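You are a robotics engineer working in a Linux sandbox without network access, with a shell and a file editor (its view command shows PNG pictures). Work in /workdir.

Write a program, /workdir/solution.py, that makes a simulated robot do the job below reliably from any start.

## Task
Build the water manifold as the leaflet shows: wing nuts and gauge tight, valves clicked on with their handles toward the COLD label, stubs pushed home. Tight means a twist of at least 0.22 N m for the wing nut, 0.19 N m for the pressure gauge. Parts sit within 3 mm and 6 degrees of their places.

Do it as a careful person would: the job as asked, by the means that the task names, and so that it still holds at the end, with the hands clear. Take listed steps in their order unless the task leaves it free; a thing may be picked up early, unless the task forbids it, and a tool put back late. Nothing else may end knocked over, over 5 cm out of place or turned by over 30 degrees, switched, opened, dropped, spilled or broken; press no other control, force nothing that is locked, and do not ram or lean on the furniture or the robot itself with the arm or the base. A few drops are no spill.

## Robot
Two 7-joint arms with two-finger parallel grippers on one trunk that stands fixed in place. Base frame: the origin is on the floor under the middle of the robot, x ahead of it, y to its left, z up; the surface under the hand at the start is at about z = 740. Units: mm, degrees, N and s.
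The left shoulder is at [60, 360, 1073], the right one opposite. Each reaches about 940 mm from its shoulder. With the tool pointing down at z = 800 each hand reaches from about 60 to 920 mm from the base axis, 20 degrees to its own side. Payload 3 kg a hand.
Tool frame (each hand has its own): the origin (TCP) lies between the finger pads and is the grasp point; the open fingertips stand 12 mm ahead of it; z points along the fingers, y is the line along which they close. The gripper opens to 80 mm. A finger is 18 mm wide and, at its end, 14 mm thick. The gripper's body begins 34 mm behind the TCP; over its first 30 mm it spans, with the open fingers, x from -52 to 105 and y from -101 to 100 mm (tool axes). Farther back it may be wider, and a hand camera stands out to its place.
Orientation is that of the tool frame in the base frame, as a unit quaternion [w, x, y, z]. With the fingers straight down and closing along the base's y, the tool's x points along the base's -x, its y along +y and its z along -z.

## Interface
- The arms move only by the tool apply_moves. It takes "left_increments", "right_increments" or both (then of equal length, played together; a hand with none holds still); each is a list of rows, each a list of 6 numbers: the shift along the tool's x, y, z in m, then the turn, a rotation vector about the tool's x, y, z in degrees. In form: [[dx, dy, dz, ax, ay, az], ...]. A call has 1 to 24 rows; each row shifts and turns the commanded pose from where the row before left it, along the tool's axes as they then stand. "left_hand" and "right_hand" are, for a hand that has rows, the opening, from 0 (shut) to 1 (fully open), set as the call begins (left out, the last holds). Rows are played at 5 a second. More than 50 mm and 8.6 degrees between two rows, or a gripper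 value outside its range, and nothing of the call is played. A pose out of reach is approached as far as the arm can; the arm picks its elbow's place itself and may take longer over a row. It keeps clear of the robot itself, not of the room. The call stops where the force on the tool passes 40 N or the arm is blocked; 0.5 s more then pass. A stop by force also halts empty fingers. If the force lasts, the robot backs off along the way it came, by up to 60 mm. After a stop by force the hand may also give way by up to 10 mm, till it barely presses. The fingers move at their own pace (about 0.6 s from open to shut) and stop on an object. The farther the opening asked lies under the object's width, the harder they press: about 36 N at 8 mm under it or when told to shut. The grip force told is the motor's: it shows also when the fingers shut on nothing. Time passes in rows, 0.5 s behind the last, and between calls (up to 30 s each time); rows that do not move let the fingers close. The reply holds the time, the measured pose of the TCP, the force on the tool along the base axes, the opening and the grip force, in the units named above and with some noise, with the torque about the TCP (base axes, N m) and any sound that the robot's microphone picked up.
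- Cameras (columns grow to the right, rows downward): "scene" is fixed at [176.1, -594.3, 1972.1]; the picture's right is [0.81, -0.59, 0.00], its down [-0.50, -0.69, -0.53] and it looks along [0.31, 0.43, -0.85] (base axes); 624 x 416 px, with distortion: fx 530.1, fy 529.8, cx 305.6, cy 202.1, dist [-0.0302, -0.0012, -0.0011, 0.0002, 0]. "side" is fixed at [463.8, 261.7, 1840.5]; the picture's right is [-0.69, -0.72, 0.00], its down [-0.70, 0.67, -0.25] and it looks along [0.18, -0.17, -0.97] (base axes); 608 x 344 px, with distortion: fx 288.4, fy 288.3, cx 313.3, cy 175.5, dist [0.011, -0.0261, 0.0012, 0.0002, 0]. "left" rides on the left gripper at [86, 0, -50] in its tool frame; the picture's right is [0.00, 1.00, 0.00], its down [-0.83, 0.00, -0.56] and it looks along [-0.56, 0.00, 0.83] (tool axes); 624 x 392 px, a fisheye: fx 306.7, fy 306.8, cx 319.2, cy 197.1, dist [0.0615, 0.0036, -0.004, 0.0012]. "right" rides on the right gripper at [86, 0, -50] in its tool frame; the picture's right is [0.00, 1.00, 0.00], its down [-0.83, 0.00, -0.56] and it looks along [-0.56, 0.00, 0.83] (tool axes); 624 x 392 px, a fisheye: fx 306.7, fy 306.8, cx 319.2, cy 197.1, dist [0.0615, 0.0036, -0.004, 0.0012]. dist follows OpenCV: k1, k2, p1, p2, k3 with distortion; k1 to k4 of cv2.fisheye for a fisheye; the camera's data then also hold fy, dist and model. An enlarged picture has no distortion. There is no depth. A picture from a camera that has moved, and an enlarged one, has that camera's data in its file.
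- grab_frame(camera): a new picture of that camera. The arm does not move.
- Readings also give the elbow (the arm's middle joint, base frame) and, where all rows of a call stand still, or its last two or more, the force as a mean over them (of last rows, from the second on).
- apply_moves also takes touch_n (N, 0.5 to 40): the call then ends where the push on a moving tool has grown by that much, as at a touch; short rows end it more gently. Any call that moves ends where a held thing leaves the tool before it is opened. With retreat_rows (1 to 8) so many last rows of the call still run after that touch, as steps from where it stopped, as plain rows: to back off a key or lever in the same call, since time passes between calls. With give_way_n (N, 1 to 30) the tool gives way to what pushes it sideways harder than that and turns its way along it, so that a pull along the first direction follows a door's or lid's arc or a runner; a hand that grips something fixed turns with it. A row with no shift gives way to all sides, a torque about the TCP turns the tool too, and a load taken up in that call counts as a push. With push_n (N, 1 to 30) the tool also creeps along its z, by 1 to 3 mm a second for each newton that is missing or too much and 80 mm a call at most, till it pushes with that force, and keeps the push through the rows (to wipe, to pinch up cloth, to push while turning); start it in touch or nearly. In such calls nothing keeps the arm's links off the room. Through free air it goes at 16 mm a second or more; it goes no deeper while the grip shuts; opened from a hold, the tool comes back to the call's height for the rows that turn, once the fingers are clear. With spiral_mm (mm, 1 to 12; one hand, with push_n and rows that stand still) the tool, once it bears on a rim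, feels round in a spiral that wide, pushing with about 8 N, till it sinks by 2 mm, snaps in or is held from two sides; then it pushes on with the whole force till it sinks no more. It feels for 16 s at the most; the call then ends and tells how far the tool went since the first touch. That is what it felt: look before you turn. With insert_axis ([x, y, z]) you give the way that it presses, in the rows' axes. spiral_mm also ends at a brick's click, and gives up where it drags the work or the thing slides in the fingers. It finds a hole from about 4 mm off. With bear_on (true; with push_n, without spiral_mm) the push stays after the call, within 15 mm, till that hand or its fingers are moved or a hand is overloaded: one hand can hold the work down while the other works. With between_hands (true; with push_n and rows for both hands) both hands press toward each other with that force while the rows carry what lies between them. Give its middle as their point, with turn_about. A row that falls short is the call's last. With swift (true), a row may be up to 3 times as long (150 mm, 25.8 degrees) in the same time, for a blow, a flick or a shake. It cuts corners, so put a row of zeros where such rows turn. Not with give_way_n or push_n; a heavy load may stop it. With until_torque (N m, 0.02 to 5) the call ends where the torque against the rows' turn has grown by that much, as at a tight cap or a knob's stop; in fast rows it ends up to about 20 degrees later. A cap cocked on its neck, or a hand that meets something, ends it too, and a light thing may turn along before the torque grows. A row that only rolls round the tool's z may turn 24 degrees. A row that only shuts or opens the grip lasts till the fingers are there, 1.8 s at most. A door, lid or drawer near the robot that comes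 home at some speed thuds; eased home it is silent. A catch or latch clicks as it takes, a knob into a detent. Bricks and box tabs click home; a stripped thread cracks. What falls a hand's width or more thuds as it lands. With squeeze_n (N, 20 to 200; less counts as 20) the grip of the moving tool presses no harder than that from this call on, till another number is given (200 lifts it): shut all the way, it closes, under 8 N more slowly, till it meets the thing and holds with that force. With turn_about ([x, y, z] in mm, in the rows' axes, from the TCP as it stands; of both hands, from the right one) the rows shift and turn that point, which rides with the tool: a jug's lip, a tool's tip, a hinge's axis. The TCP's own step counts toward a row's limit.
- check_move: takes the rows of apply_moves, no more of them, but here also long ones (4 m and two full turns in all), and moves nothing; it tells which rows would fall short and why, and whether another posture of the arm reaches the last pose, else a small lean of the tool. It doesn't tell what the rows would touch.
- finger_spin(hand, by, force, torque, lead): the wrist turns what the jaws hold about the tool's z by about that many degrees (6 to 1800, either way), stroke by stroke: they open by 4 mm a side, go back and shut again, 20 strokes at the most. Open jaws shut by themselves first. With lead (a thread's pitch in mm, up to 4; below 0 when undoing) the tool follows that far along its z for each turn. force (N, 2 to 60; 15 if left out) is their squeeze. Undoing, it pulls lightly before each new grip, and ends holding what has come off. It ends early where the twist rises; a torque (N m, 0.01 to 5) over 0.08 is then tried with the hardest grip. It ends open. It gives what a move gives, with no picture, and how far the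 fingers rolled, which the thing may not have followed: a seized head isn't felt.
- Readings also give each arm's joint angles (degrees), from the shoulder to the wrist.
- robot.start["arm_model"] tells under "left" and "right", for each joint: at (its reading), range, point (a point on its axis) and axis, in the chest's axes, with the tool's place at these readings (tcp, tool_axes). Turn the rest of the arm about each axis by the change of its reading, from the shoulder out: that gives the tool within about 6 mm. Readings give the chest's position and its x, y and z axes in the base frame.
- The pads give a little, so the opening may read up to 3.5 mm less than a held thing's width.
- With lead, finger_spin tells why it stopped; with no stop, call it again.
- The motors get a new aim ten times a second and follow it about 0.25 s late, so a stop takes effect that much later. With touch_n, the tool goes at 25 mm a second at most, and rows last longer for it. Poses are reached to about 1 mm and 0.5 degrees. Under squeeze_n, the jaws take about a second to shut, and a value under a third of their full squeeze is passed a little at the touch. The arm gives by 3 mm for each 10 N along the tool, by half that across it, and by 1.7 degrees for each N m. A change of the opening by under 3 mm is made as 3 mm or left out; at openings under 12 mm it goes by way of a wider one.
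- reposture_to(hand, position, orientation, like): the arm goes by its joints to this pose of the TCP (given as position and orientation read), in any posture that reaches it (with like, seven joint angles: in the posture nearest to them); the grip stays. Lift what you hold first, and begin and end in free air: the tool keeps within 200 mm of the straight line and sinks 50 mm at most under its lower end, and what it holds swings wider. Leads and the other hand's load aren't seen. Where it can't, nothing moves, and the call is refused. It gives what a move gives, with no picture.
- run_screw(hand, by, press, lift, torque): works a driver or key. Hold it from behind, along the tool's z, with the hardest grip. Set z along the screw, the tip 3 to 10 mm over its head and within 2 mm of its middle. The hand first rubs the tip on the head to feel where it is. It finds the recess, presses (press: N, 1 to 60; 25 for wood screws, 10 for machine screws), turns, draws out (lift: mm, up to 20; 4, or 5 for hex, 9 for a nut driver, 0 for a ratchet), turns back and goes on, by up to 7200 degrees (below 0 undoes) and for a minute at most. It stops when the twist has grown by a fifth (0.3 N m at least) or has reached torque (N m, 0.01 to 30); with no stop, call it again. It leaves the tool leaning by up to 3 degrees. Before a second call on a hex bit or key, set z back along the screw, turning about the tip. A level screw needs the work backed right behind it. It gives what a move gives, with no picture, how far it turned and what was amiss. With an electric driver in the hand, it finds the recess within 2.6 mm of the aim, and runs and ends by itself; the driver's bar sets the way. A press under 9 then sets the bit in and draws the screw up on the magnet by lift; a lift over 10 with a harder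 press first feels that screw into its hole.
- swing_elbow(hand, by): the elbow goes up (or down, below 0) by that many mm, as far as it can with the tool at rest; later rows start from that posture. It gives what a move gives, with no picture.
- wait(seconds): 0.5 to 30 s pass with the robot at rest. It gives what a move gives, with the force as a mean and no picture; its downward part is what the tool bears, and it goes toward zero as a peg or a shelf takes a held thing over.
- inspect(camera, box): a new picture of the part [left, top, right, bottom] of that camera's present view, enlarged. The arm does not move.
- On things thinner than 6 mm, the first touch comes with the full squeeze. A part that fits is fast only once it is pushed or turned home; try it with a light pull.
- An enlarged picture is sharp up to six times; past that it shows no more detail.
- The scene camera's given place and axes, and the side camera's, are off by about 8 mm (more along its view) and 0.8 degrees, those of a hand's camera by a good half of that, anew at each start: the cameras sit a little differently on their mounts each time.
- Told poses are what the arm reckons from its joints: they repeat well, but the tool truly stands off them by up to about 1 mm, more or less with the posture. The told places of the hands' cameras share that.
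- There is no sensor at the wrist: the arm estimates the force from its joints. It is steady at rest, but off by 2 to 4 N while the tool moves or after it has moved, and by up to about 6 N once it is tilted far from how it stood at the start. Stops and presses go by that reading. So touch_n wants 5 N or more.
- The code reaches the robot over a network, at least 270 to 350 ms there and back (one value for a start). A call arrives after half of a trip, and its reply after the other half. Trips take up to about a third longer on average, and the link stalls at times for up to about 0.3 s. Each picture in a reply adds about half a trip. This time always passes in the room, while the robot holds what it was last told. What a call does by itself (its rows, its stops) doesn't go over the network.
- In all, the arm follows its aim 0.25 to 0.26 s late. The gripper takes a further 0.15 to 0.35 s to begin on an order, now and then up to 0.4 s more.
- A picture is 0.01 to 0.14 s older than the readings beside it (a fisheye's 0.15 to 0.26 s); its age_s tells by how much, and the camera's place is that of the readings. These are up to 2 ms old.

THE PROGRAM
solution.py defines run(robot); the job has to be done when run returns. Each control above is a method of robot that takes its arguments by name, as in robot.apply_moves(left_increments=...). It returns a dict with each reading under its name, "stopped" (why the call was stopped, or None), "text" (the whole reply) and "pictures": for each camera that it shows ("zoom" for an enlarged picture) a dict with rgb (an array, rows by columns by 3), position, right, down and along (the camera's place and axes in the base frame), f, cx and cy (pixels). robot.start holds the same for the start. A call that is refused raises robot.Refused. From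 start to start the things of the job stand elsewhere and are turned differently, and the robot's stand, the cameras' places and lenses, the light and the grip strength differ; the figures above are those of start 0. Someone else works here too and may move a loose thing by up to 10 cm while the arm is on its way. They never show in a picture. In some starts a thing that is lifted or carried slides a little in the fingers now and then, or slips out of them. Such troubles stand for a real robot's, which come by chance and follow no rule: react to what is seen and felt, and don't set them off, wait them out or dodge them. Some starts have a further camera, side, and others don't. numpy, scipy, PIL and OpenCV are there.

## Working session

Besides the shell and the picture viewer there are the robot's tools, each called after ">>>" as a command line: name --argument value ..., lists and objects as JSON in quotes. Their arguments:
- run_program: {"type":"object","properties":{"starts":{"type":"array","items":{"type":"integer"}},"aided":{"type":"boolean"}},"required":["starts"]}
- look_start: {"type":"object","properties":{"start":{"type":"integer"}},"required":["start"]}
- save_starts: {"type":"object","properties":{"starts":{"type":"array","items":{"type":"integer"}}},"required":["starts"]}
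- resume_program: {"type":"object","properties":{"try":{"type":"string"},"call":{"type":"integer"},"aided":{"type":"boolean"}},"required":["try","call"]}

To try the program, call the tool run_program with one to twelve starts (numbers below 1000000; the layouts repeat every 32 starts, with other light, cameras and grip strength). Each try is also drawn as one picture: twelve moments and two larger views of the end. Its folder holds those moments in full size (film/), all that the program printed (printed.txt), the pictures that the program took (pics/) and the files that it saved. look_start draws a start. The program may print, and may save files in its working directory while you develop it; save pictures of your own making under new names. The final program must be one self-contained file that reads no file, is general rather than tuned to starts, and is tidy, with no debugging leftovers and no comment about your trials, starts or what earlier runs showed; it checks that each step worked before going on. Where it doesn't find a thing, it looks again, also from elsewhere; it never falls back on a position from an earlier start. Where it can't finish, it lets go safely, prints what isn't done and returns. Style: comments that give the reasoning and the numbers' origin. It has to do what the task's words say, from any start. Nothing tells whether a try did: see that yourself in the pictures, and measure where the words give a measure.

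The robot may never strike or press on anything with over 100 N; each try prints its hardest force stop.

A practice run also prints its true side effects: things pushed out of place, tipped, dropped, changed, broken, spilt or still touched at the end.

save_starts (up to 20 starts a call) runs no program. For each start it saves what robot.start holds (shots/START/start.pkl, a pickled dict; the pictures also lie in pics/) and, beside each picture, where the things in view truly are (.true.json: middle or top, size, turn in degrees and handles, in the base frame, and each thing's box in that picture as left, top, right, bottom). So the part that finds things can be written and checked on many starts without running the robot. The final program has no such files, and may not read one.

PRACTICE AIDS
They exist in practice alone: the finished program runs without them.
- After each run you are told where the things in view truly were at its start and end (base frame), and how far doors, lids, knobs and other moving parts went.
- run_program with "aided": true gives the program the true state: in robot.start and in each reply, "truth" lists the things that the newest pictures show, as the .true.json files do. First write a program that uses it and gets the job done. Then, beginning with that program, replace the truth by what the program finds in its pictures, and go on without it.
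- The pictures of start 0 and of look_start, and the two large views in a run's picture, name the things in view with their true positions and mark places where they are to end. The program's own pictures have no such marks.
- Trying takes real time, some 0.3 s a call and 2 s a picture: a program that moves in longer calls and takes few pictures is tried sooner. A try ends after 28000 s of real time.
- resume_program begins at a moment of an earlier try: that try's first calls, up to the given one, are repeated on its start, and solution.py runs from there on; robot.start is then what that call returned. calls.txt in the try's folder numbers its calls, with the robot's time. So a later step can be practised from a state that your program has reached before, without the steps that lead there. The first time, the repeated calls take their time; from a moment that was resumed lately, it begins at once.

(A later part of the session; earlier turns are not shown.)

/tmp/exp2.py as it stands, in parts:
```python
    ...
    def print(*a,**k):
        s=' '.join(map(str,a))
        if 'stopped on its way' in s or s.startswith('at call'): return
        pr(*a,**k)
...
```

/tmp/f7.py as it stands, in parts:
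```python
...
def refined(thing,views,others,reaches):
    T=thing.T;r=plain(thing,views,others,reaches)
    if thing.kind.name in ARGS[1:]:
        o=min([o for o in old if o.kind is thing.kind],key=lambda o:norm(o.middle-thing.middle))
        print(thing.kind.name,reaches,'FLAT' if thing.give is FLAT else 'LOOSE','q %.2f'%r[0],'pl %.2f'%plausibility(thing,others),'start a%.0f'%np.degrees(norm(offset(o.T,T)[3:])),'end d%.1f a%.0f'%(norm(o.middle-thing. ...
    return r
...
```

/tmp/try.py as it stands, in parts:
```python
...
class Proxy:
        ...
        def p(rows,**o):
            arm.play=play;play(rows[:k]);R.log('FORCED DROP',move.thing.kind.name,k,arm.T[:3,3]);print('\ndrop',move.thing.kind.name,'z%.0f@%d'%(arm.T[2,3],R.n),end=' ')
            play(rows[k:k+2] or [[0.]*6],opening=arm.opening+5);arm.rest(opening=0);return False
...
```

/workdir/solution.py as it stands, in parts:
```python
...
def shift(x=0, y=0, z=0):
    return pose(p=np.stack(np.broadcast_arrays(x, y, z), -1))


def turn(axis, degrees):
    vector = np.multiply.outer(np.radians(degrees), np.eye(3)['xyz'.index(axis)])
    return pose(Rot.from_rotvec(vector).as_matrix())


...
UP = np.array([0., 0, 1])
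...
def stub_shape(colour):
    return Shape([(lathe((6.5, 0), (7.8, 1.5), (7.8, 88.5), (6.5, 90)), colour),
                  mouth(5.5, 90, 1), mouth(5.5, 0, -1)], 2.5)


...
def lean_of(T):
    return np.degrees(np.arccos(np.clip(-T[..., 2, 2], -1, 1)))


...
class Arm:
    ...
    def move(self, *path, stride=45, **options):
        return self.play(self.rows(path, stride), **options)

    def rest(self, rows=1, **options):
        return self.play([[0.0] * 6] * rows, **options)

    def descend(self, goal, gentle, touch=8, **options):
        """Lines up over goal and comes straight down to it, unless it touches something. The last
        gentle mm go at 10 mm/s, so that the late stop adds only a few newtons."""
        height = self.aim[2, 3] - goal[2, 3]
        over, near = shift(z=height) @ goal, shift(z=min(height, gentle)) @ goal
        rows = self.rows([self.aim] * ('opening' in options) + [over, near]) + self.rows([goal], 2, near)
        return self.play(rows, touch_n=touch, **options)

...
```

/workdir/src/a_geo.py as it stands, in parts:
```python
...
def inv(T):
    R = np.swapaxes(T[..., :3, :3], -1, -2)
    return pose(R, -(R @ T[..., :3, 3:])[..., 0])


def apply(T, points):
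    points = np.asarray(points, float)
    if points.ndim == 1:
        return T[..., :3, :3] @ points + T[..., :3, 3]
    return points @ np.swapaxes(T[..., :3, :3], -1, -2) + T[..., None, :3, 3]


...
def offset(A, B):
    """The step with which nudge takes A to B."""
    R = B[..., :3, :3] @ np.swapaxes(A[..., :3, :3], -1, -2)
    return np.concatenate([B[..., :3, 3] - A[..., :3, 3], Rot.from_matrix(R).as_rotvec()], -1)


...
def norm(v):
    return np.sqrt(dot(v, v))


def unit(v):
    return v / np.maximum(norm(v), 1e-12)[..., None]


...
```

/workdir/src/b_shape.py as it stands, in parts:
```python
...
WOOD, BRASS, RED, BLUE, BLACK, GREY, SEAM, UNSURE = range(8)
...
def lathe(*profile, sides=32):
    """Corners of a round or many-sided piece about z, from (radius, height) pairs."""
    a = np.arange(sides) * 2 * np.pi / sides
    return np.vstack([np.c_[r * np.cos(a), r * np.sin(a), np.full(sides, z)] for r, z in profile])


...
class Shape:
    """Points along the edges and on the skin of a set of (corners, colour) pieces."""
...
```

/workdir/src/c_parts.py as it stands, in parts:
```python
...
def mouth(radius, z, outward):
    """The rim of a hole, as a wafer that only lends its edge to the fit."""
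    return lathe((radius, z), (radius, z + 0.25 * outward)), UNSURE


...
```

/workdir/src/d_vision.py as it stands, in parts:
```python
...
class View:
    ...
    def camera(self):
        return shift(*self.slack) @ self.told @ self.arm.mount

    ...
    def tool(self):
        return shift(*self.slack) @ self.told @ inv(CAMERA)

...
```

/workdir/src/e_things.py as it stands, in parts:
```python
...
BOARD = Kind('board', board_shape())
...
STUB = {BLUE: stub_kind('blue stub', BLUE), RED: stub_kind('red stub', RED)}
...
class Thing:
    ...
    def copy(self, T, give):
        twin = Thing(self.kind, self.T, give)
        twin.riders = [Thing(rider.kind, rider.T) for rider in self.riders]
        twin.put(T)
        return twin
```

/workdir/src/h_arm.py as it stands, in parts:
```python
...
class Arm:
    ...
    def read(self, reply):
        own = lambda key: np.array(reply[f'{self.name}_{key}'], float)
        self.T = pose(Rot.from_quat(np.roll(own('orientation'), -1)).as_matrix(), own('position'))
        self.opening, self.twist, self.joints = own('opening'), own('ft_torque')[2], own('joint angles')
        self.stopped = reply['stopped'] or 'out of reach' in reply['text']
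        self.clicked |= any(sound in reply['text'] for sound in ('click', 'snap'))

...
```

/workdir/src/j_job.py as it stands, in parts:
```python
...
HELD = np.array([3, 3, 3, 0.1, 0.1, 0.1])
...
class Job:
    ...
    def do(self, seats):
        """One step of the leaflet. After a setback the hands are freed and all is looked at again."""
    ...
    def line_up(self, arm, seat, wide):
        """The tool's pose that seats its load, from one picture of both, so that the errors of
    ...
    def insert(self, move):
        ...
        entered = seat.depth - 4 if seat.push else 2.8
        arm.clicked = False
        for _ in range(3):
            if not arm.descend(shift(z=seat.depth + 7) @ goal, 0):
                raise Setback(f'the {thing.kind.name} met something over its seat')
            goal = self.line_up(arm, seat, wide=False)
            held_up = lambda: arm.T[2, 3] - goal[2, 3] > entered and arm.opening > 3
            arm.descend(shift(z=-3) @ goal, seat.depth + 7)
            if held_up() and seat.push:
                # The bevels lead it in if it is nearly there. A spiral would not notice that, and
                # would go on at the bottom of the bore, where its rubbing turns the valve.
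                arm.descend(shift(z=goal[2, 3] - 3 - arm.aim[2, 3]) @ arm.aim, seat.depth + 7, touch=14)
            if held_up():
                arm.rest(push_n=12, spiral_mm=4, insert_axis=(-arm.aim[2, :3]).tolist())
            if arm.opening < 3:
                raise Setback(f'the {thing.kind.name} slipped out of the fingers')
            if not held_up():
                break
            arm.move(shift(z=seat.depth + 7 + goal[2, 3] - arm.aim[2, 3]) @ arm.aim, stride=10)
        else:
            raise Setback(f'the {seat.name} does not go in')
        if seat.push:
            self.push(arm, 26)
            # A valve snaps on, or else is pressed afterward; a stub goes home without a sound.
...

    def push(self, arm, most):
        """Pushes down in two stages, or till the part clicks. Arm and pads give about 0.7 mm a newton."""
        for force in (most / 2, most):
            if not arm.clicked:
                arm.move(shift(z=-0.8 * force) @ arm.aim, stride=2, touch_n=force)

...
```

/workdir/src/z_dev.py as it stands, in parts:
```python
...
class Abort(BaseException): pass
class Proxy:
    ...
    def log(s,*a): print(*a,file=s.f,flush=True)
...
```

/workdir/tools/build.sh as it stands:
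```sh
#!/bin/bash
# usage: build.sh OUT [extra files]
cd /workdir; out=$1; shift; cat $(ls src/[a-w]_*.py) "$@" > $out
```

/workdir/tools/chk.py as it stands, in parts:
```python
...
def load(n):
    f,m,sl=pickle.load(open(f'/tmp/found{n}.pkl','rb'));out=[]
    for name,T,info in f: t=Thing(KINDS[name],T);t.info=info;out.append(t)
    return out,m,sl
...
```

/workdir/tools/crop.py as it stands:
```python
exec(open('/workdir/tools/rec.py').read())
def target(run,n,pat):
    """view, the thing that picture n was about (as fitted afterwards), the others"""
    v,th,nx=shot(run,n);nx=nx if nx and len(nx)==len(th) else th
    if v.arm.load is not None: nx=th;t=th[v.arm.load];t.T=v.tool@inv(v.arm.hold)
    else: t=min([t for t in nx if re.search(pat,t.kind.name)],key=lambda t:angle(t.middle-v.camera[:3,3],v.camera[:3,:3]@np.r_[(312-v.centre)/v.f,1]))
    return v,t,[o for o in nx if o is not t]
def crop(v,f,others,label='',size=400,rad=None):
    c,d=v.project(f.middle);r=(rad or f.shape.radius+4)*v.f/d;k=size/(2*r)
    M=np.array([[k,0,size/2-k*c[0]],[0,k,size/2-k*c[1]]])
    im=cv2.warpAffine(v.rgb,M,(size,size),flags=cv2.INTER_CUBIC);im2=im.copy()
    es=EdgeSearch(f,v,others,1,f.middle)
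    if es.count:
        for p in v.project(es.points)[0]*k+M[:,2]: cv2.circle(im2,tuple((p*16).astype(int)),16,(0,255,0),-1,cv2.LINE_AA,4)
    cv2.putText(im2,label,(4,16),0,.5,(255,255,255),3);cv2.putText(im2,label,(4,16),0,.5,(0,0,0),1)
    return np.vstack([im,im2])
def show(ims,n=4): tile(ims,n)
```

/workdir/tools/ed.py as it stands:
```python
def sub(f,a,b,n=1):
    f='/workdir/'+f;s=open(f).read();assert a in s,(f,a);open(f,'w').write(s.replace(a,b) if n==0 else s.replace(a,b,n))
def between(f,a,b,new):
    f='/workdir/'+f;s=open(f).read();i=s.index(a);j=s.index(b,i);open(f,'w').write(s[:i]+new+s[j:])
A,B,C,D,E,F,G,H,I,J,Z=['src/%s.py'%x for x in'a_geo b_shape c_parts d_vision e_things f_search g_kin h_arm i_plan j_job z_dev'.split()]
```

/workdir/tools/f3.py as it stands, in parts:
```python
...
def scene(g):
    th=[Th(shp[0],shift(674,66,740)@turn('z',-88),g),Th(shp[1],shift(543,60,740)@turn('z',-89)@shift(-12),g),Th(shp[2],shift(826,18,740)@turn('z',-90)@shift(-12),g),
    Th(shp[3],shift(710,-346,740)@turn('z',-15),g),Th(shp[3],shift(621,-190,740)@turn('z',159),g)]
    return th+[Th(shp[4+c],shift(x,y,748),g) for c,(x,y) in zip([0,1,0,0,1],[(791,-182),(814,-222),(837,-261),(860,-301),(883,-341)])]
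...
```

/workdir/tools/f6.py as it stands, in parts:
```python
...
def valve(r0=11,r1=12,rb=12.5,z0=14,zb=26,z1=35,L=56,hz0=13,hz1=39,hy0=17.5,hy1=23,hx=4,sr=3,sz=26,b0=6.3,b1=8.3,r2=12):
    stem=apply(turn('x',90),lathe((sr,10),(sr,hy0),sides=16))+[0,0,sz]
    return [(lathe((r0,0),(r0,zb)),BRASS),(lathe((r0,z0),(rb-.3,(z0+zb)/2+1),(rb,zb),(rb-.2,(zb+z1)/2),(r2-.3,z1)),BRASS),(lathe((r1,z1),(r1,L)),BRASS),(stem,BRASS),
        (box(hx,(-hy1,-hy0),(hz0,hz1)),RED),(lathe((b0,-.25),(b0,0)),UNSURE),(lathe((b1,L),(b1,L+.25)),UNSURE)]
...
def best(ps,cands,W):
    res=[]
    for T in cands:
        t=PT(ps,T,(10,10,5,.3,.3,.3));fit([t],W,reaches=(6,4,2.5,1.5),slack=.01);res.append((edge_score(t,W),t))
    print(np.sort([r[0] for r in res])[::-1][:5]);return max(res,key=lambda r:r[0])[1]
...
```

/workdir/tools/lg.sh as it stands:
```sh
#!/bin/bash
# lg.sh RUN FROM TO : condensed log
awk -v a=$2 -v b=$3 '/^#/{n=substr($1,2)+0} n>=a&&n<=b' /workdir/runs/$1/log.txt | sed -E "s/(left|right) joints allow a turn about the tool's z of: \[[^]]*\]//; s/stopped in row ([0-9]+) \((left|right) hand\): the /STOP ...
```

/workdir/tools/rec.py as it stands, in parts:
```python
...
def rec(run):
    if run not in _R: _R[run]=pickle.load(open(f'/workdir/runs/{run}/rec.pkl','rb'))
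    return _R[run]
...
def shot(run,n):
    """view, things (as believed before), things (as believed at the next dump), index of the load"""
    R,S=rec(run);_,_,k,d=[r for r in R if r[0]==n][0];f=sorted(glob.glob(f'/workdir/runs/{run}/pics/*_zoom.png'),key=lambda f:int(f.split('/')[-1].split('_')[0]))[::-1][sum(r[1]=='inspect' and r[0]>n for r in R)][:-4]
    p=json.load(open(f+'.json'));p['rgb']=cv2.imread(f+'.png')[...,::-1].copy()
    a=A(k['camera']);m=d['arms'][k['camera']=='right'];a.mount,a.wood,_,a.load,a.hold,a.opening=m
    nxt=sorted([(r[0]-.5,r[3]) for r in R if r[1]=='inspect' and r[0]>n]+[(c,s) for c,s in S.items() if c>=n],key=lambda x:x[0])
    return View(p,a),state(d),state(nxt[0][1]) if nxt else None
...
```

```bash
cd /workdir && cat > /tmp/st2.py <<'EOF'
exec(open('/workdir/tools/crop.py').read())
part=int(ARGS[0])
def shape(c,r,b,h=1.5,L=90): return Shape([(lathe((b,0),(r,h),(r,L-h),(b,L)),c),mouth(5.5,L,1),mouth(5.5,0,-1)],2.5)
VAR=[(7.8,6.5,1.5),(7.9,6.6,1.5),(8.0,6.7,1.5),(8.0,7.2,1.0),(8.1,6.8,1.5)]
SH={c:[shape(c,*v) for v in VAR] for c in(RED,BLUE)}
res=[];ims=[]
for run in sorted(os.path.basename(r) for r in glob.glob('/workdir/runs/03[57]*'))[part::2]:
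    try: R,S=rec(run)
    except: continue
    L=open(f'/workdir/runs/{run}/log.txt').read().split('== insert')[1:]
    for blk in L:
        blk=blk.split('== advance')[0]
        if ' stub at' not in blk.split('\n')[0] or 'SETBACK' in blk: continue
        ns=[int(m) for m in re.findall(r'#(\d+) cpu \S+ pic',blk)];c=RED if ' red stub' in blk.split('\n')[0] else BLUE
        v,th,nx=shot(run,ns[-1]);b=[t for t in nx if t.kind is BOARD][0]
        t=min([t for t in b.riders if t.kind is STUB[c]],key=lambda t:norm((t.middle-v.tool[:3,3])[:2]));others=[o for o in nx if o is not t];row=[]
        v2,th2,_=shot(run,ns[-2]);t2=th2[v2.arm.load];o2=[o for o in th2 if o is not t2]
        hold=[r for r in R if r[0]==ns[0]-1][0][3]['arms']['right' in blk.split('\n')[0][:22]][4]
        for s in SH[c]:
            f=Thing(t.kind,t.T,np.array([3,3,3,.03,.03,.1]));f.shape=s;q,f=refined(f,[v],others,(5,2));d=apply(f.T,[0,0,70])-apply(t.T,[0,0,70]);los=unit(v.camera[:3,3]-apply(t.T,[0,0,70]))
            g=Thing(t.kind,v2.tool@inv(hold),np.array([3,3,3,.03,.03,.1]));g.shape=s;q2,g=refined(g,[v2],o2,(5,2));G=inv(v2.tool)@g.T;G0=inv(hold)
            ends=lambda G:sorted([apply(G,[0,0,8]),apply(G,[0,0,90]),apply(G,[0,0,82]),apply(G,[0,0,0])],key=lambda p:p[2])
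            e,e0=ends(G),ends(G0)
            row.append([q,d@los,d[2],q2,*(e[1]-e0[1])[[0,2]],*(e[3]-e0[3])[[0,2]]])
        res.append(row)
        if len(ims)<4 and len(res)%5==1:
            g=Thing(t.kind,g.T);ims.append(crop(v2,g,o2,'',500,52))
res=np.array(res);print(len(res))
for v,m,s in zip(VAR,res.mean(0),res.std(0)): print(v,m,'sd',s)
if part==0: show(ims)
EOF
python3 /tmp/st2.py 0 > /tmp/a0.txt & python3 /tmp/st2.py 1; wait; cat /tmp/a0.txt
```

```text
30
(7.8, 6.5, 1.5) [ 0.66  1.08  0.16  0.69  1.41 -0.5   0.98 -0.51] sd [0.03 0.66 0.18 0.03 1.2  0.88 0.63 0.89]
(7.9, 6.6, 1.5) [ 0.68 -0.31 -0.8   0.69  0.15  0.33  0.39  0.31] sd [0.03 0.65 0.21 0.03 1.22 0.92 0.6  0.92]
(8.0, 6.7, 1.5) [ 0.68 -1.63 -1.71  0.68 -0.93  0.96 -0.1   0.93] sd [0.03 0.68 0.27 0.03 1.47 1.05 0.64 1.01]
(8.0, 7.2, 1.0) [ 0.68 -2.2  -2.38  0.69 -1.43  1.26 -0.54  1.24] sd [0.03 0.77 0.39 0.03 0.96 0.83 0.55 0.83]
(8.1, 6.8, 1.5) [ 0.68 -2.92 -2.6   0.66 -1.94  1.57 -0.59  1.53] sd [0.03 0.71 0.35 0.04 1.83 1.31 0.74 1.26]
35
(7.8, 6.5, 1.5) [ 0.68  1.08  0.19  0.71  1.86 -0.86  1.25 -0.86] sd [0.04 0.92 0.39 0.04 1.08 0.67 0.59 0.63]
(7.9, 6.6, 1.5) [ 0.69 -0.34 -0.81  0.71  0.6  -0.12  0.75 -0.18] sd [0.04 0.86 0.36 0.04 1.02 0.71 0.63 0.67]
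(8.0, 6.7, 1.5) [ 0.7  -1.7  -1.76  0.71 -0.3   0.42  0.34  0.3 ] sd [0.04 0.86 0.4  0.04 0.99 0.68 0.69 0.58]
(8.0, 7.2, 1.0) [ 0.7  -2.2  -2.37  0.71 -0.77  0.74 -0.09  0.66] sd [0.04 0.94 0.49 0.04 0.7  0.51 0.59 0.46]
(8.1, 6.8, 1.5) [ 0.7  -3.06 -2.68  0.69 -1.12  0.93 -0.16  0.77] sd [0.04 0.86 0.42 0.04 1.22 0.89 0.86 0.69]
```

View /workdir/v/a.png

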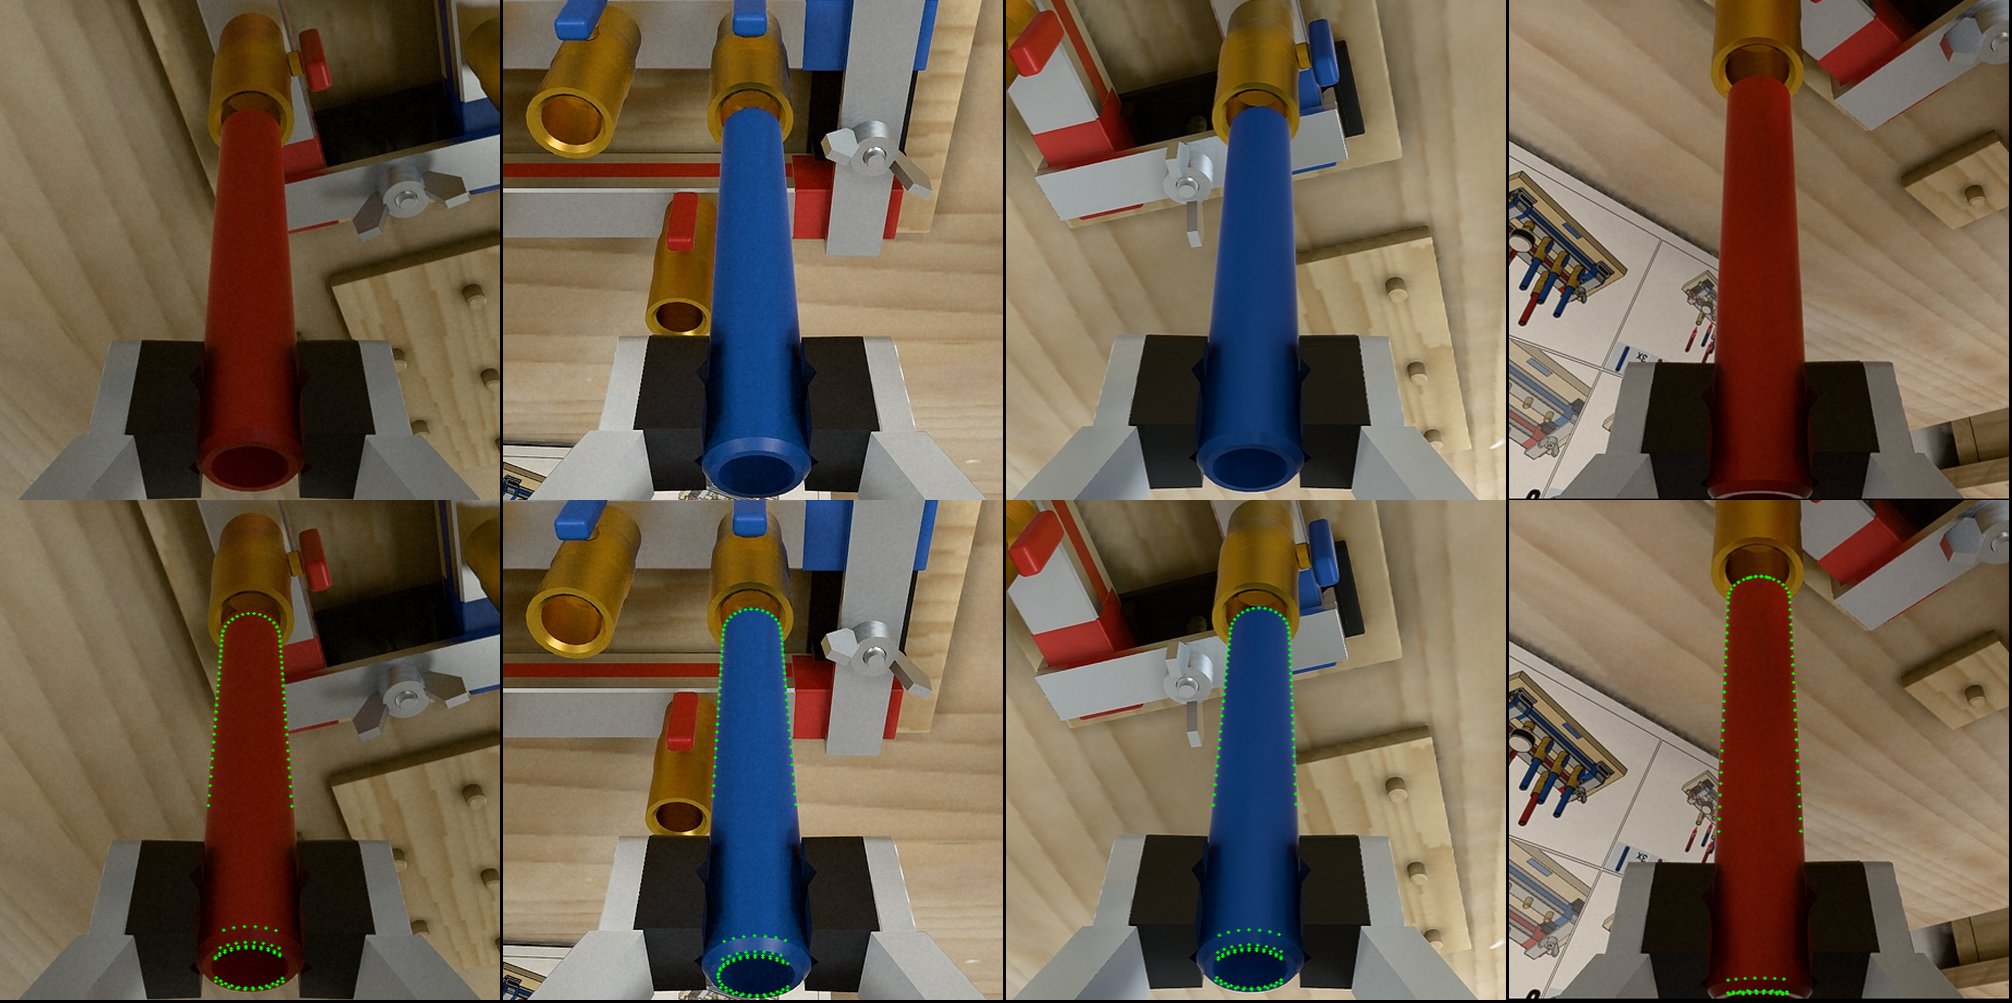

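```bash
cd /workdir && cp -r src old/src_0510 && cat > /tmp/e2.py <<'EOF'
exec(open('/workdir/tools/ed.py').read())
sub(C,"lathe((6.5, 0), (7.8, 1.5), (7.8, 88.5), (6.5, 90))","lathe((6.7, 0), (7.92, 1.4), (7.92, 88.6), (6.7, 90))")
between(J,"            if held_up() and seat.push:\n","            if arm.opening < 3:\n","""            if held_up():
                self.feel_for_hole(arm, seat)
""")
sub(J,"""    def push(self, arm, most):""","""    def feel_for_hole(self, arm, seat):
        \"\"\"A spiral may fail to notice that a push fit has entered, and its rubbing in the bore would
        turn the valve. So such a part is wiped straight to and fro over the rim instead.\"\"\"
        down = (-arm.aim[2, :3]).tolist()
        if seat.push:
            star = [shift(*reach * turn('z', way)[:3, 0]) @ arm.aim for way in (0, 60, 120) for reach in (2, -2)]
            arm.move(*[arm.aim] * 4, *star, arm.aim, stride=1.5, push_n=11, insert_axis=down)
        else:
            arm.rest(push_n=12, spiral_mm=4, insert_axis=down)

    def push(self, arm, most):""")
EOF
python3 /tmp/e2.py; cat > /tmp/exp3.py <<'EOF'
def experiment(J,R):
    global CAP_T
    CAP_T=1500
    truth={};ins=R.r.inspect
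    def insp(**k):
        r=ins(**k);truth['now']=r.get('truth') or [];return r
    R.r.inspect=insp
    J.steps[3][:]=[];J.steps[4][:]=[J.steps[4][1]];J.steps[5][:]=[J.steps[5][1]];J.steps[2][:]=J.steps[2][:1]
    for seats in J.steps[:5]: J.do(seats)
    def insert(move):
        arm,seat,thing=move.arm,move.seat,move.thing;hold=arm.hold
        goal=J.line_up(arm,seat,wide=True);print('lean',round(lean_of(goal)),'t',round(R.t))
        for dx,dy in[(0,0),(1,0),(-1,0),(2,0),(-2,0),(0,1.5),(0,-1.5),(3,0),(-3,0),(2,2),(-2,2),(2,-2),(-2,-2),(0,3),(0,-3),(4,0),(0,0)]:
            arm.descend(shift(z=seat.depth+7)@goal,0);goal=J.line_up(arm,seat,wide=False)
            v=[t for t in truth['now'] if 'valve' in t['name'] and t['centre'][2]>800];b=J.scene.board
            ex=unit(goal[:3,0]*[1,1,0]);d=dx*ex+dy*np.cross(ex,UP)
            arm.descend(shift(*d-3*UP)@goal,seat.depth+7);h=arm.T[2,3]-goal[2,3];s='%.1f'%h;p=arm.T[:3,3];t0=R.t
            if h>seat.depth-4: J.feel_for_hole(arm,seat);s+=' -> %.1f moved %s %.1fs'%(arm.T[2,3]-goal[2,3],(arm.T[:3,3]-p)[:2],R.t-t0)
            print((dx,dy),s,'| before: valve',[t.get('yaw') for t in v],'board',b.T[:2,3],flush=True)
            arm.move(shift(z=seat.depth+7+goal[2,3]-arm.aim[2,3])@arm.aim,stride=10)
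        raise Abort('done')
    J.insert=insert
    J.do(J.steps[5])
EOF
tools/build.sh solution.py src/z_dev.py /tmp/exp3.py; python3 - <<'EOF'
import json,glob
print(json.load(open(glob.glob('/workdir/shots/0/pics/*.true.json')[0]))[:1])
EOF
sed -n '/def insert/,/def push/p' src/j_job.py
```

```text
    def insert(self, move):
        arm, seat, thing = move.arm, move.seat, move.thing
        for _ in range(3):
            goal = self.line_up(arm, seat, wide=True)
            if norm((goal - arm.aim)[:2, 3]) < 12 and angle(goal[:3, 2], arm.aim[:3, 2]) < 10:
                break
            self.travel(arm, shift(z=seat.depth) @ goal)
        # A push fit may hold the part up soon after it has entered; all others go right down.
        entered = seat.depth - 4 if seat.push else 2.8
        arm.clicked = False
        for _ in range(3):
            if not arm.descend(shift(z=seat.depth + 7) @ goal, 0):
                raise Setback(f'the {thing.kind.name} met something over its seat')
            goal = self.line_up(arm, seat, wide=False)
            held_up = lambda: arm.T[2, 3] - goal[2, 3] > entered and arm.opening > 3
            arm.descend(shift(z=-3) @ goal, seat.depth + 7)
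            if held_up():
                self.feel_for_hole(arm, seat)
            if arm.opening < 3:
                raise Setback(f'the {thing.kind.name} slipped out of the fingers')
            if not held_up():
                break
            arm.move(shift(z=seat.depth + 7 + goal[2, 3] - arm.aim[2, 3]) @ arm.aim, stride=10)
        else:
            raise Setback(f'the {seat.name} does not go in')
        if seat.push:
            self.push(arm, 26)
            # A valve snaps on, or else is pressed afterward; a stub goes home without a sound.
            seat.fast = arm.clicked or not seat.handle
        self.let_go(arm)
        thing.put(goal @ inv(arm.hold))
        self.rise(arm)
        self.see_seated(arm, seat, thing)

    def feel_for_hole(self, arm, seat):
        """A spiral may fail to notice that a push fit has entered, and its rubbing in the bore would
        turn the valve. So such a part is wiped straight to and fro over the rim instead."""
        down = (-arm.aim[2, :3]).tolist()
        if seat.push:
            star = [shift(*reach * turn('z', way)[:3, 0]) @ arm.aim for way in (0, 60, 120) for reach in (2, -2)]
            arm.move(*[arm.aim] * 4, *star, arm.aim, stride=1.5, push_n=11, insert_axis=down)
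        else:
            arm.rest(push_n=12, spiral_mm=4, insert_axis=down)

    def push(self, arm, most):
Traceback (most recent call last):
  File "<stdin>", line 2, in <module>
KeyError: slice(None, 1, None)
```

>>> run_program --starts '[160,177]' --aided true

```text
start 160: the program ran to its end; ended at 701 s after 312 calls; force stops 1, the hardest at 40 N; side effects: wm tail0 is still touched; picture: runs/038_start160/film.png
truly, at the start (base frame, mm): manifold backboard middle [674.0, 66.0, 775.0], turned -88.0 degrees; cold manifold middle [543.0, 60.0, 761.0], turned -89.0 degrees; pipe stub middle [791.0, -182.0, 793.0], turned -60.0 degrees; pipe stub middle [837.0, -261.0, 793.0], turned -60.0 degrees; pipe stub middle [860.0, -301.0, 793.0], turned -60.0 degrees; hot manifold middle [826.0, 18.0, 761.0], turned -90.0 degrees; pipe stub middle [814.0, -222.0, 793.0], turned -60.0 degrees; pipe stub middle [883.0, -341.0, 793.0], turned -60.0 degrees; clamp strap middle [710.0, -346.0, 748.0], turned -15.0 degrees; clamp strap middle [621.0, -190.0, 748.0], turned 159.0 degrees; shutoff valve middle [516.0, 479.0, 756.0], turned 155.0 degrees; shutoff valve middle [595.0, 335.0, 760.0], turned -38.0 degrees; shutoff valve middle [587.0, 397.0, 761.0], turned -108.0 degrees; shutoff valve middle [819.0, 250.0, 751.0], turned -90.0 degrees; shutoff valve middle [516.0, 390.0, 751.0], turned 115.0 degrees; wing nut middle [516.0, -286.0, 749.0], turned -37.0 degrees
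truly, at the end (base frame, mm): manifold backboard middle [675.0, 67.0, 775.0], turned -88.0 degrees; cold manifold middle [634.0, 53.0, 785.0], turned -88.0 degrees; pipe stub middle [633.0, 90.0, 899.0], turned -40.0 degrees; pipe stub middle [837.0, -261.0, 793.0], turned -60.0 degrees; pipe stub middle [860.0, -301.0, 793.0], turned -60.0 degrees; hot manifold middle [718.0, 56.0, 785.0], turned -88.0 degrees; pipe stub middle [814.0, -222.0, 793.0], turned -60.0 degrees; pipe stub middle [883.0, -341.0, 793.0], turned -60.0 degrees; clamp strap middle [681.0, -55.0, 789.0], turned 92.0 degrees; clamp strap middle [672.0, 188.0, 789.0], turned -88.0 degrees; shutoff valve middle [516.0, 479.0, 756.0], turned 155.0 degrees; shutoff valve middle [627.0, 90.0, 820.0], turned -89.0 degrees; shutoff valve middle [587.0, 396.0, 761.0], turned -108.0 degrees; shutoff valve middle [819.0, 250.0, 751.0], turned -90.0 degrees; shutoff valve middle [516.0, 390.0, 751.0], turned 115.0 degrees; wing nut middle [671.0, 189.0, 808.0], turned -47.0 degrees
lean 5 t 527
(0, 0) 0.4 | before: valve [-88.0] board [677.1  66. ]
(1, 0) 17.3 -> 0.1 moved [0.4 0.3] 5.4s | before: valve [-88.0] board [677.1  66.1]
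(-1, 0) 18.5 -> 0.4 moved [1.2 0.2] 5.4s | before: valve [-88.0] board [677.4  66.1]
(2, 0) 0.5 | before: valve [-88.0] board [677.3  66. ]
(-2, 0) 17.7 -> -0.3 moved [ 0.6 -0.1] 5.4s | before: valve [-88.0] board [677.4  66.1]
(0, 1.5) 17.9 -> 0.5 moved [-0.1  0.6] 5.4s | before: valve [-88.0] board [677.1  66.1]
(0, -1.5) 0.5 | before: valve [-88.0] board [677.3  66. ]
(3, 0) -0.4 | before: valve [-88.0] board [677.3  66.1]
(-3, 0) 19.7 -> 19.6 moved [0.  0.5] 5.4s | before: valve [-88.0] board [677.4  66.1]
(2, 2) 18.5 -> -0.2 moved [ 0.8 -0.3] 5.5s | before: valve [-88.0] board [677.1  66.2]
(-2, 2) 20.1 -> 19.7 moved [0.1 0.5] 5.4s | before: valve [-88.0] board [677.3  66. ]
(2, -2) 0.3 | before: valve [-88.0] board [677.8  66.1]
(-2, -2) 18.5 -> 0.1 moved [ 0.5 -0.2] 5.5s | before: valve [-88.0] board [677.3  66.3]
(0, 3) 18.6 -> -0.2 moved [0.  0.2] 5.4s | before: valve [-88.0] board [677.4  66. ]
(0, -3) 0.1 | before: valve [-88.0] board [677.3  66. ]
(4, 0) 19.4 -> 19.2 moved [ 1.  -0.3] 5.5s | before: valve [-88.0] board [677.1  66.4]
(0, 0) 0.4 | before: valve [-89.0] board [677.6  66. ]
ABORT done
end t 700 calls 312 setbacks 0 done 6/17

start 177: the program ran to its end; ended at 678 s after 285 calls; force stops 0; side effects: wm tail0 is still touched; picture: runs/038_start177/film.png
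truly, at the start (base frame, mm): manifold backboard middle [536.0, 4.0, 775.0], turned 93.0 degrees; cold manifold middle [702.0, -24.0, 761.0], turned -81.0 degrees; pipe stub middle [678.0, -220.0, 793.0], turned -106.0 degrees; pipe stub middle [653.0, -309.0, 793.0], turned -106.0 degrees; pipe stub middle [640.0, -353.0, 793.0], turned -106.0 degrees; hot manifold middle [780.0, 16.0, 761.0], turned -91.0 degrees; pipe stub middle [665.0, -264.0, 793.0], turned -106.0 degrees; pipe stub middle [628.0, -397.0, 793.0], turned -106.0 degrees; clamp strap middle [456.0, -347.0, 748.0], turned -23.0 degrees; clamp strap middle [678.0, -521.0, 748.0], turned -80.0 degrees; shutoff valve middle [442.0, 361.0, 751.0], turned 115.0 degrees; shutoff valve middle [482.0, 276.0, 751.0], turned 75.0 degrees; shutoff valve middle [667.0, 363.0, 751.0], turned 26.0 degrees; shutoff valve middle [572.0, 473.0, 751.0], turned -8.0 degrees; shutoff valve middle [720.0, 393.0, 751.0], turned 51.0 degrees; wing nut middle [783.0, -176.0, 749.0], turned -151.0 degrees
truly, at the end (base frame, mm): manifold backboard middle [536.0, 4.0, 775.0], turned 93.0 degrees; cold manifold middle [577.0, 19.0, 785.0], turned 93.0 degrees; pipe stub middle [579.0, -19.0, 900.0], turned -84.0 degrees; pipe stub middle [653.0, -309.0, 793.0], turned -106.0 degrees; pipe stub middle [640.0, -353.0, 793.0], turned -106.0 degrees; hot manifold middle [493.0, 14.0, 785.0], turned 93.0 degrees; pipe stub middle [665.0, -264.0, 793.0], turned -106.0 degrees; pipe stub middle [628.0, -397.0, 793.0], turned -106.0 degrees; clamp strap middle [542.0, -117.0, 789.0], turned -86.0 degrees; clamp strap middle [530.0, 126.0, 789.0], turned -87.0 degrees; shutoff valve middle [442.0, 361.0, 751.0], turned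 115.0 degrees; shutoff valve middle [482.0, 276.0, 751.0], turned 75.0 degrees; shutoff valve middle [585.0, -18.0, 820.0], turned 93.0 degrees; shutoff valve middle [572.0, 473.0, 751.0], turned -8.0 degrees; shutoff valve middle [720.0, 393.0, 751.0], turned 51.0 degrees; wing nut middle [543.0, -118.0, 808.0], turned 161.0 degrees
lean 1 t 497
(0, 0) -0.2 | before: valve [93.0] board [534.8   4.3]
(1, 0) 0.2 | before: valve [93.0] board [535.1   4.1]
(-1, 0) 0.1 | before: valve [93.0] board [534.8   4.3]
(2, 0) 17.0 -> -0.4 moved [0.3 0.4] 5.5s | before: valve [93.0] board [535.1   4.2]
(-2, 0) 17.6 -> 0.0 moved [0.1 0.2] 5.5s | before: valve [93.0] board [535.2   4. ]
(0, 1.5) -0.4 | before: valve [93.0] board [534.9   3.8]
(0, -1.5) 17.9 -> -0.2 moved [0.4 0.1] 5.5s | before: valve [93.0] board [535.1   4.2]
(3, 0) 17.9 -> -0.4 moved [-0.4  0.4] 5.6s | before: valve [93.0] board [535.2   3.9]
(-3, 0) 17.0 -> -0.5 moved [0.5 0.5] 5.5s | before: valve [93.0] board [535.2   3.8]
(2, 2) -0.2 | before: valve [93.0] board [534.9   4.1]
(-2, 2) 18.2 -> -0.0 moved [ 0.1 -0.1] 5.5s | before: valve [93.0] board [535.    4.3]
(2, -2) -0.7 | before: valve [93.0] board [535.4   4.2]
(-2, -2) 20.1 -> 19.8 moved [0.2 1.2] 5.4s | before: valve [93.0] board [535.1   4.6]
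(0, 3) 16.6 -> -0.9 moved [0.4 0.2] 5.5s | before: valve [93.0] board [535.1   3.9]
(0, -3) 18.9 -> -0.6 moved [-0.3  0.7] 5.5s | before: valve [93.0] board [535.4   4.4]
(4, 0) 19.6 -> 19.3 moved [0.6 1.3] 5.5s | before: valve [93.0] board [535.1   3.9]
(0, 0) -0.4 | before: valve [93.0] board [535.3   4.3]
ABORT done
end t 677 calls 285 setbacks 0 done 6/17
```

```bash
cd /workdir && cat > /tmp/sl.py <<'EOF'
exec(open('/workdir/tools/crop.py').read())
ims=[]
for run,n in[('037_start179',661),('037_start179',662),('037_start179',664),('037_start181',44)]:
    v,th,nx=shot(run,n);t=th[v.arm.load];o=[x for x in th if x is not t];T0=v.tool@inv(v.arm.hold);best=None
    for slide in(0,5,10,15,20):
        T=shift(z=-slide)@T0;q,f=refined(t.copy(T,HELD),[v],o,(6,3));print(n,slide,'q %.2f'%q,offset(T0@shift(*t.shape.middle),f.T@shift(*t.shape.middle))*[1,1,1,57,57,57])
        if not best or q>best[0]: best=q,f
    ims.append(crop(v,best[1],o,'',500))
show(ims)
EOF
python3 /tmp/sl.py; tools/lg.sh 037_start181 38 48 | cut -c1-200; grep -h "fit .*(3, 2)" -A1 runs/03[57]*/log.txt | grep "(6, 3)" | awk '{gsub(/[\[\]]/," ");n=NF;d=sqrt($(n-5)^2+$(n-4)^2+$(n-3)^2); if(d>4) print}' | cut -c1-110 | head -50
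```

```text
661 0 q 0.50 [-1.08  0.83 -2.27  0.12  0.56 -2.27]
661 5 q 0.52 [ 0.12  0.17 -5.84  2.42  4.21  2.71]
661 10 q 0.69 [ -0.76   0.63 -10.27   0.01   0.23  -0.64]
661 15 q 0.69 [ -0.68   0.59 -10.37   0.03   0.27   1.19]
661 20 q 0.68 [ -0.59   0.54 -10.47   0.05   0.33   2.77]
662 0 q 0.53 [ 2.58 -1.47 -3.75  1.13  2.22 -2.45]
662 5 q 0.67 [ 1.76 -1.07 -8.23 -0.96 -1.86  0.87]
662 10 q 0.67 [ 1.79 -1.09 -8.27 -0.96 -1.85  0.35]
662 15 q 0.65 [ 1.88 -1.14 -8.38 -0.94 -1.79 -0.98]
662 20 q 0.36 [  1.25  -0.87 -20.97  -0.37  -0.74   2.19]
664 0 q 0.53 [ 2.65 -1.62 -3.39  0.45  0.98  6.  ]
664 5 q 0.72 [ 2.55 -1.63 -8.3  -1.79 -2.39  5.08]
664 10 q 0.71 [ 2.55 -1.63 -8.29 -1.64 -2.56 -2.47]
664 15 q 0.71 [ 2.58 -1.66 -8.32 -1.65 -2.56 -2.16]
664 20 q 0.37 [  2.96  -2.03 -20.23  -2.2   -3.18   1.32]
44 0 q 0.08 [ 0.42  0.25  2.37  0.44 -0.1   1.41]
44 5 q 0.07 [ 0.36  1.19 -2.15  2.54 -1.42 -0.96]
44 10 q 0.06 [  1.45   4.95 -12.24   2.12   1.    -0.97]
44 15 q 0.07 [  1.22   3.24 -20.43   2.52   5.8   -1.98]
44 20 q 0.07 [ -0.64   2.6  -19.44  -1.76  -3.46  -1.57]
#38 t 114.5 r n14 d330 a100 hand: 1.0 p [893.4 -76.4 829.9] F [-2.3 1.6 -0.9] Mz 0.27 o 80.0 
== see_loose @38 t 114 right 
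 fit hot manifold (10, 5) q 0.55 [-0.6 -0.3 0.4 -0.1 0.6 -0.1]
 fit hot manifold (6, 3) q 0.50 [-1.9 -0.1 -3.2 -0.4 10.3 -0.1]
 fit hot manifold (6, 3) q 0.21 [ 2.5 -0.2 -0.7 -0.1 11.1 -0.1]
 fit hot manifold (6, 3) q 0.16 [-3.9 -1.6 -6.6 -0.1 5.9 -0.1]
 fit hot manifold (6, 3) q 0.53 [ 0 0 1 0.1 0.1 0 ]
 fit hot manifold (6, 3) q 0.53 [-0.5 -0.3 1 0.1 0.1 -0.1]
#40 t 119.9 r n6 d44 a0 touch_n: 8, hand: 0.28 p [892.7 -75.6 786.8] F [-1.9 1.7 -1 ] Mz 0.30 o 23.0 
#41 t 121.4 r n1 d0 a0 hand: 0.0 p [892.9 -75.8 786.9] F [-1.8 -1.1 -1.6] Mz 0.44 o 12.2 
== carry @41 t 121 right hot manifold at [889.5 -36.9 762 ] lean 35/35 to [538.4 -30.2 765.2] hot manifold cost 15.1
#42 t 127.3 r n24 d272 a173 p [710.1 -47.5 902.7] F [-1.3 2.3 -5.3] Mz 0.18 o 12.2 
#43 t 131.1 r n15 d184 a114 p [588.4 -28.3 882.5] F [-1.4 1.2 -2.8] Mz 0.18 o 12.2 
 fit hot manifold (3, 2) q 0.08 [ 0.9 -0.3 0.2 1.2 -1.4 1.8]
 fit hot manifold (6, 3) q 0.08 [ 0.4 0.3 2.4 0.4 -0.1 1.4]
 fit hot manifold (10, 5) q 0.08 [-0.3 3 3.7 11.9 4.4 0.2]
 fit hot manifold (10, 5) q 0.11 [ -1.5 1.5 -4.6 -19.1 -12.4 -9.6]
 fit hot manifold (10, 5) q 0.08 [ 1.4 -3.6 -2.4 21 5.5 -4.6]
!! SETBACK the hot manifold is not seen in the fingers
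== free_hand @44 t 131 left
#45 t 133.6 l n2 d0 a0 p [ 419.7 558.7 1050.4] F [-1.8 0.5 0.8] Mz 0.01 o 80.0 
== free_hand @45 t 134 right
#46 t 135.1 r n3 d0 a0 p [588.6 -28.1 882.5] F [-1.4 1.1 -3.8] Mz 0.23 o 12.2 
#47 t 136.4 r n2 d1 a0 p [588.1 -27.8 884.3] F [-1.3 0.9 -5.7] Mz 0.05 o 12.2 
#48 t 140.0 r n12 d407 a19 p [ 502.7 -422.8 859.9] F [-1.6 2.7 -3.5] Mz 0.14 o 12.2 
      fit hot manifold (6, 3) q 0.19 e 0.00  -3.4 -0.2  2.4  0.3  7.2  0.9 
      fit hot manifold (6, 3) q 0.48 e 0.00  -6.4  5.7 -0.6 -1.6  6.2  6.5 
      fit hot manifold (6, 3) q 0.67 e 0.00   0.3 -6.6 -0.1  0.2  0.  -0.3 
      fit cold manifold (6, 3) q 0.59 e 0.00  -0.7  0.7 -4.2  2.5  0.1 -0.2 
      fit hot manifold (6, 3) q 0.42 e 0.00   -5.8 -11.7  -1.5   1.3   5.8  -6.8 
      fit red valve (6, 3) q 0.40 e 0.00    5.4   2.5  -1.5  11.2   8.5 -16.4 
```

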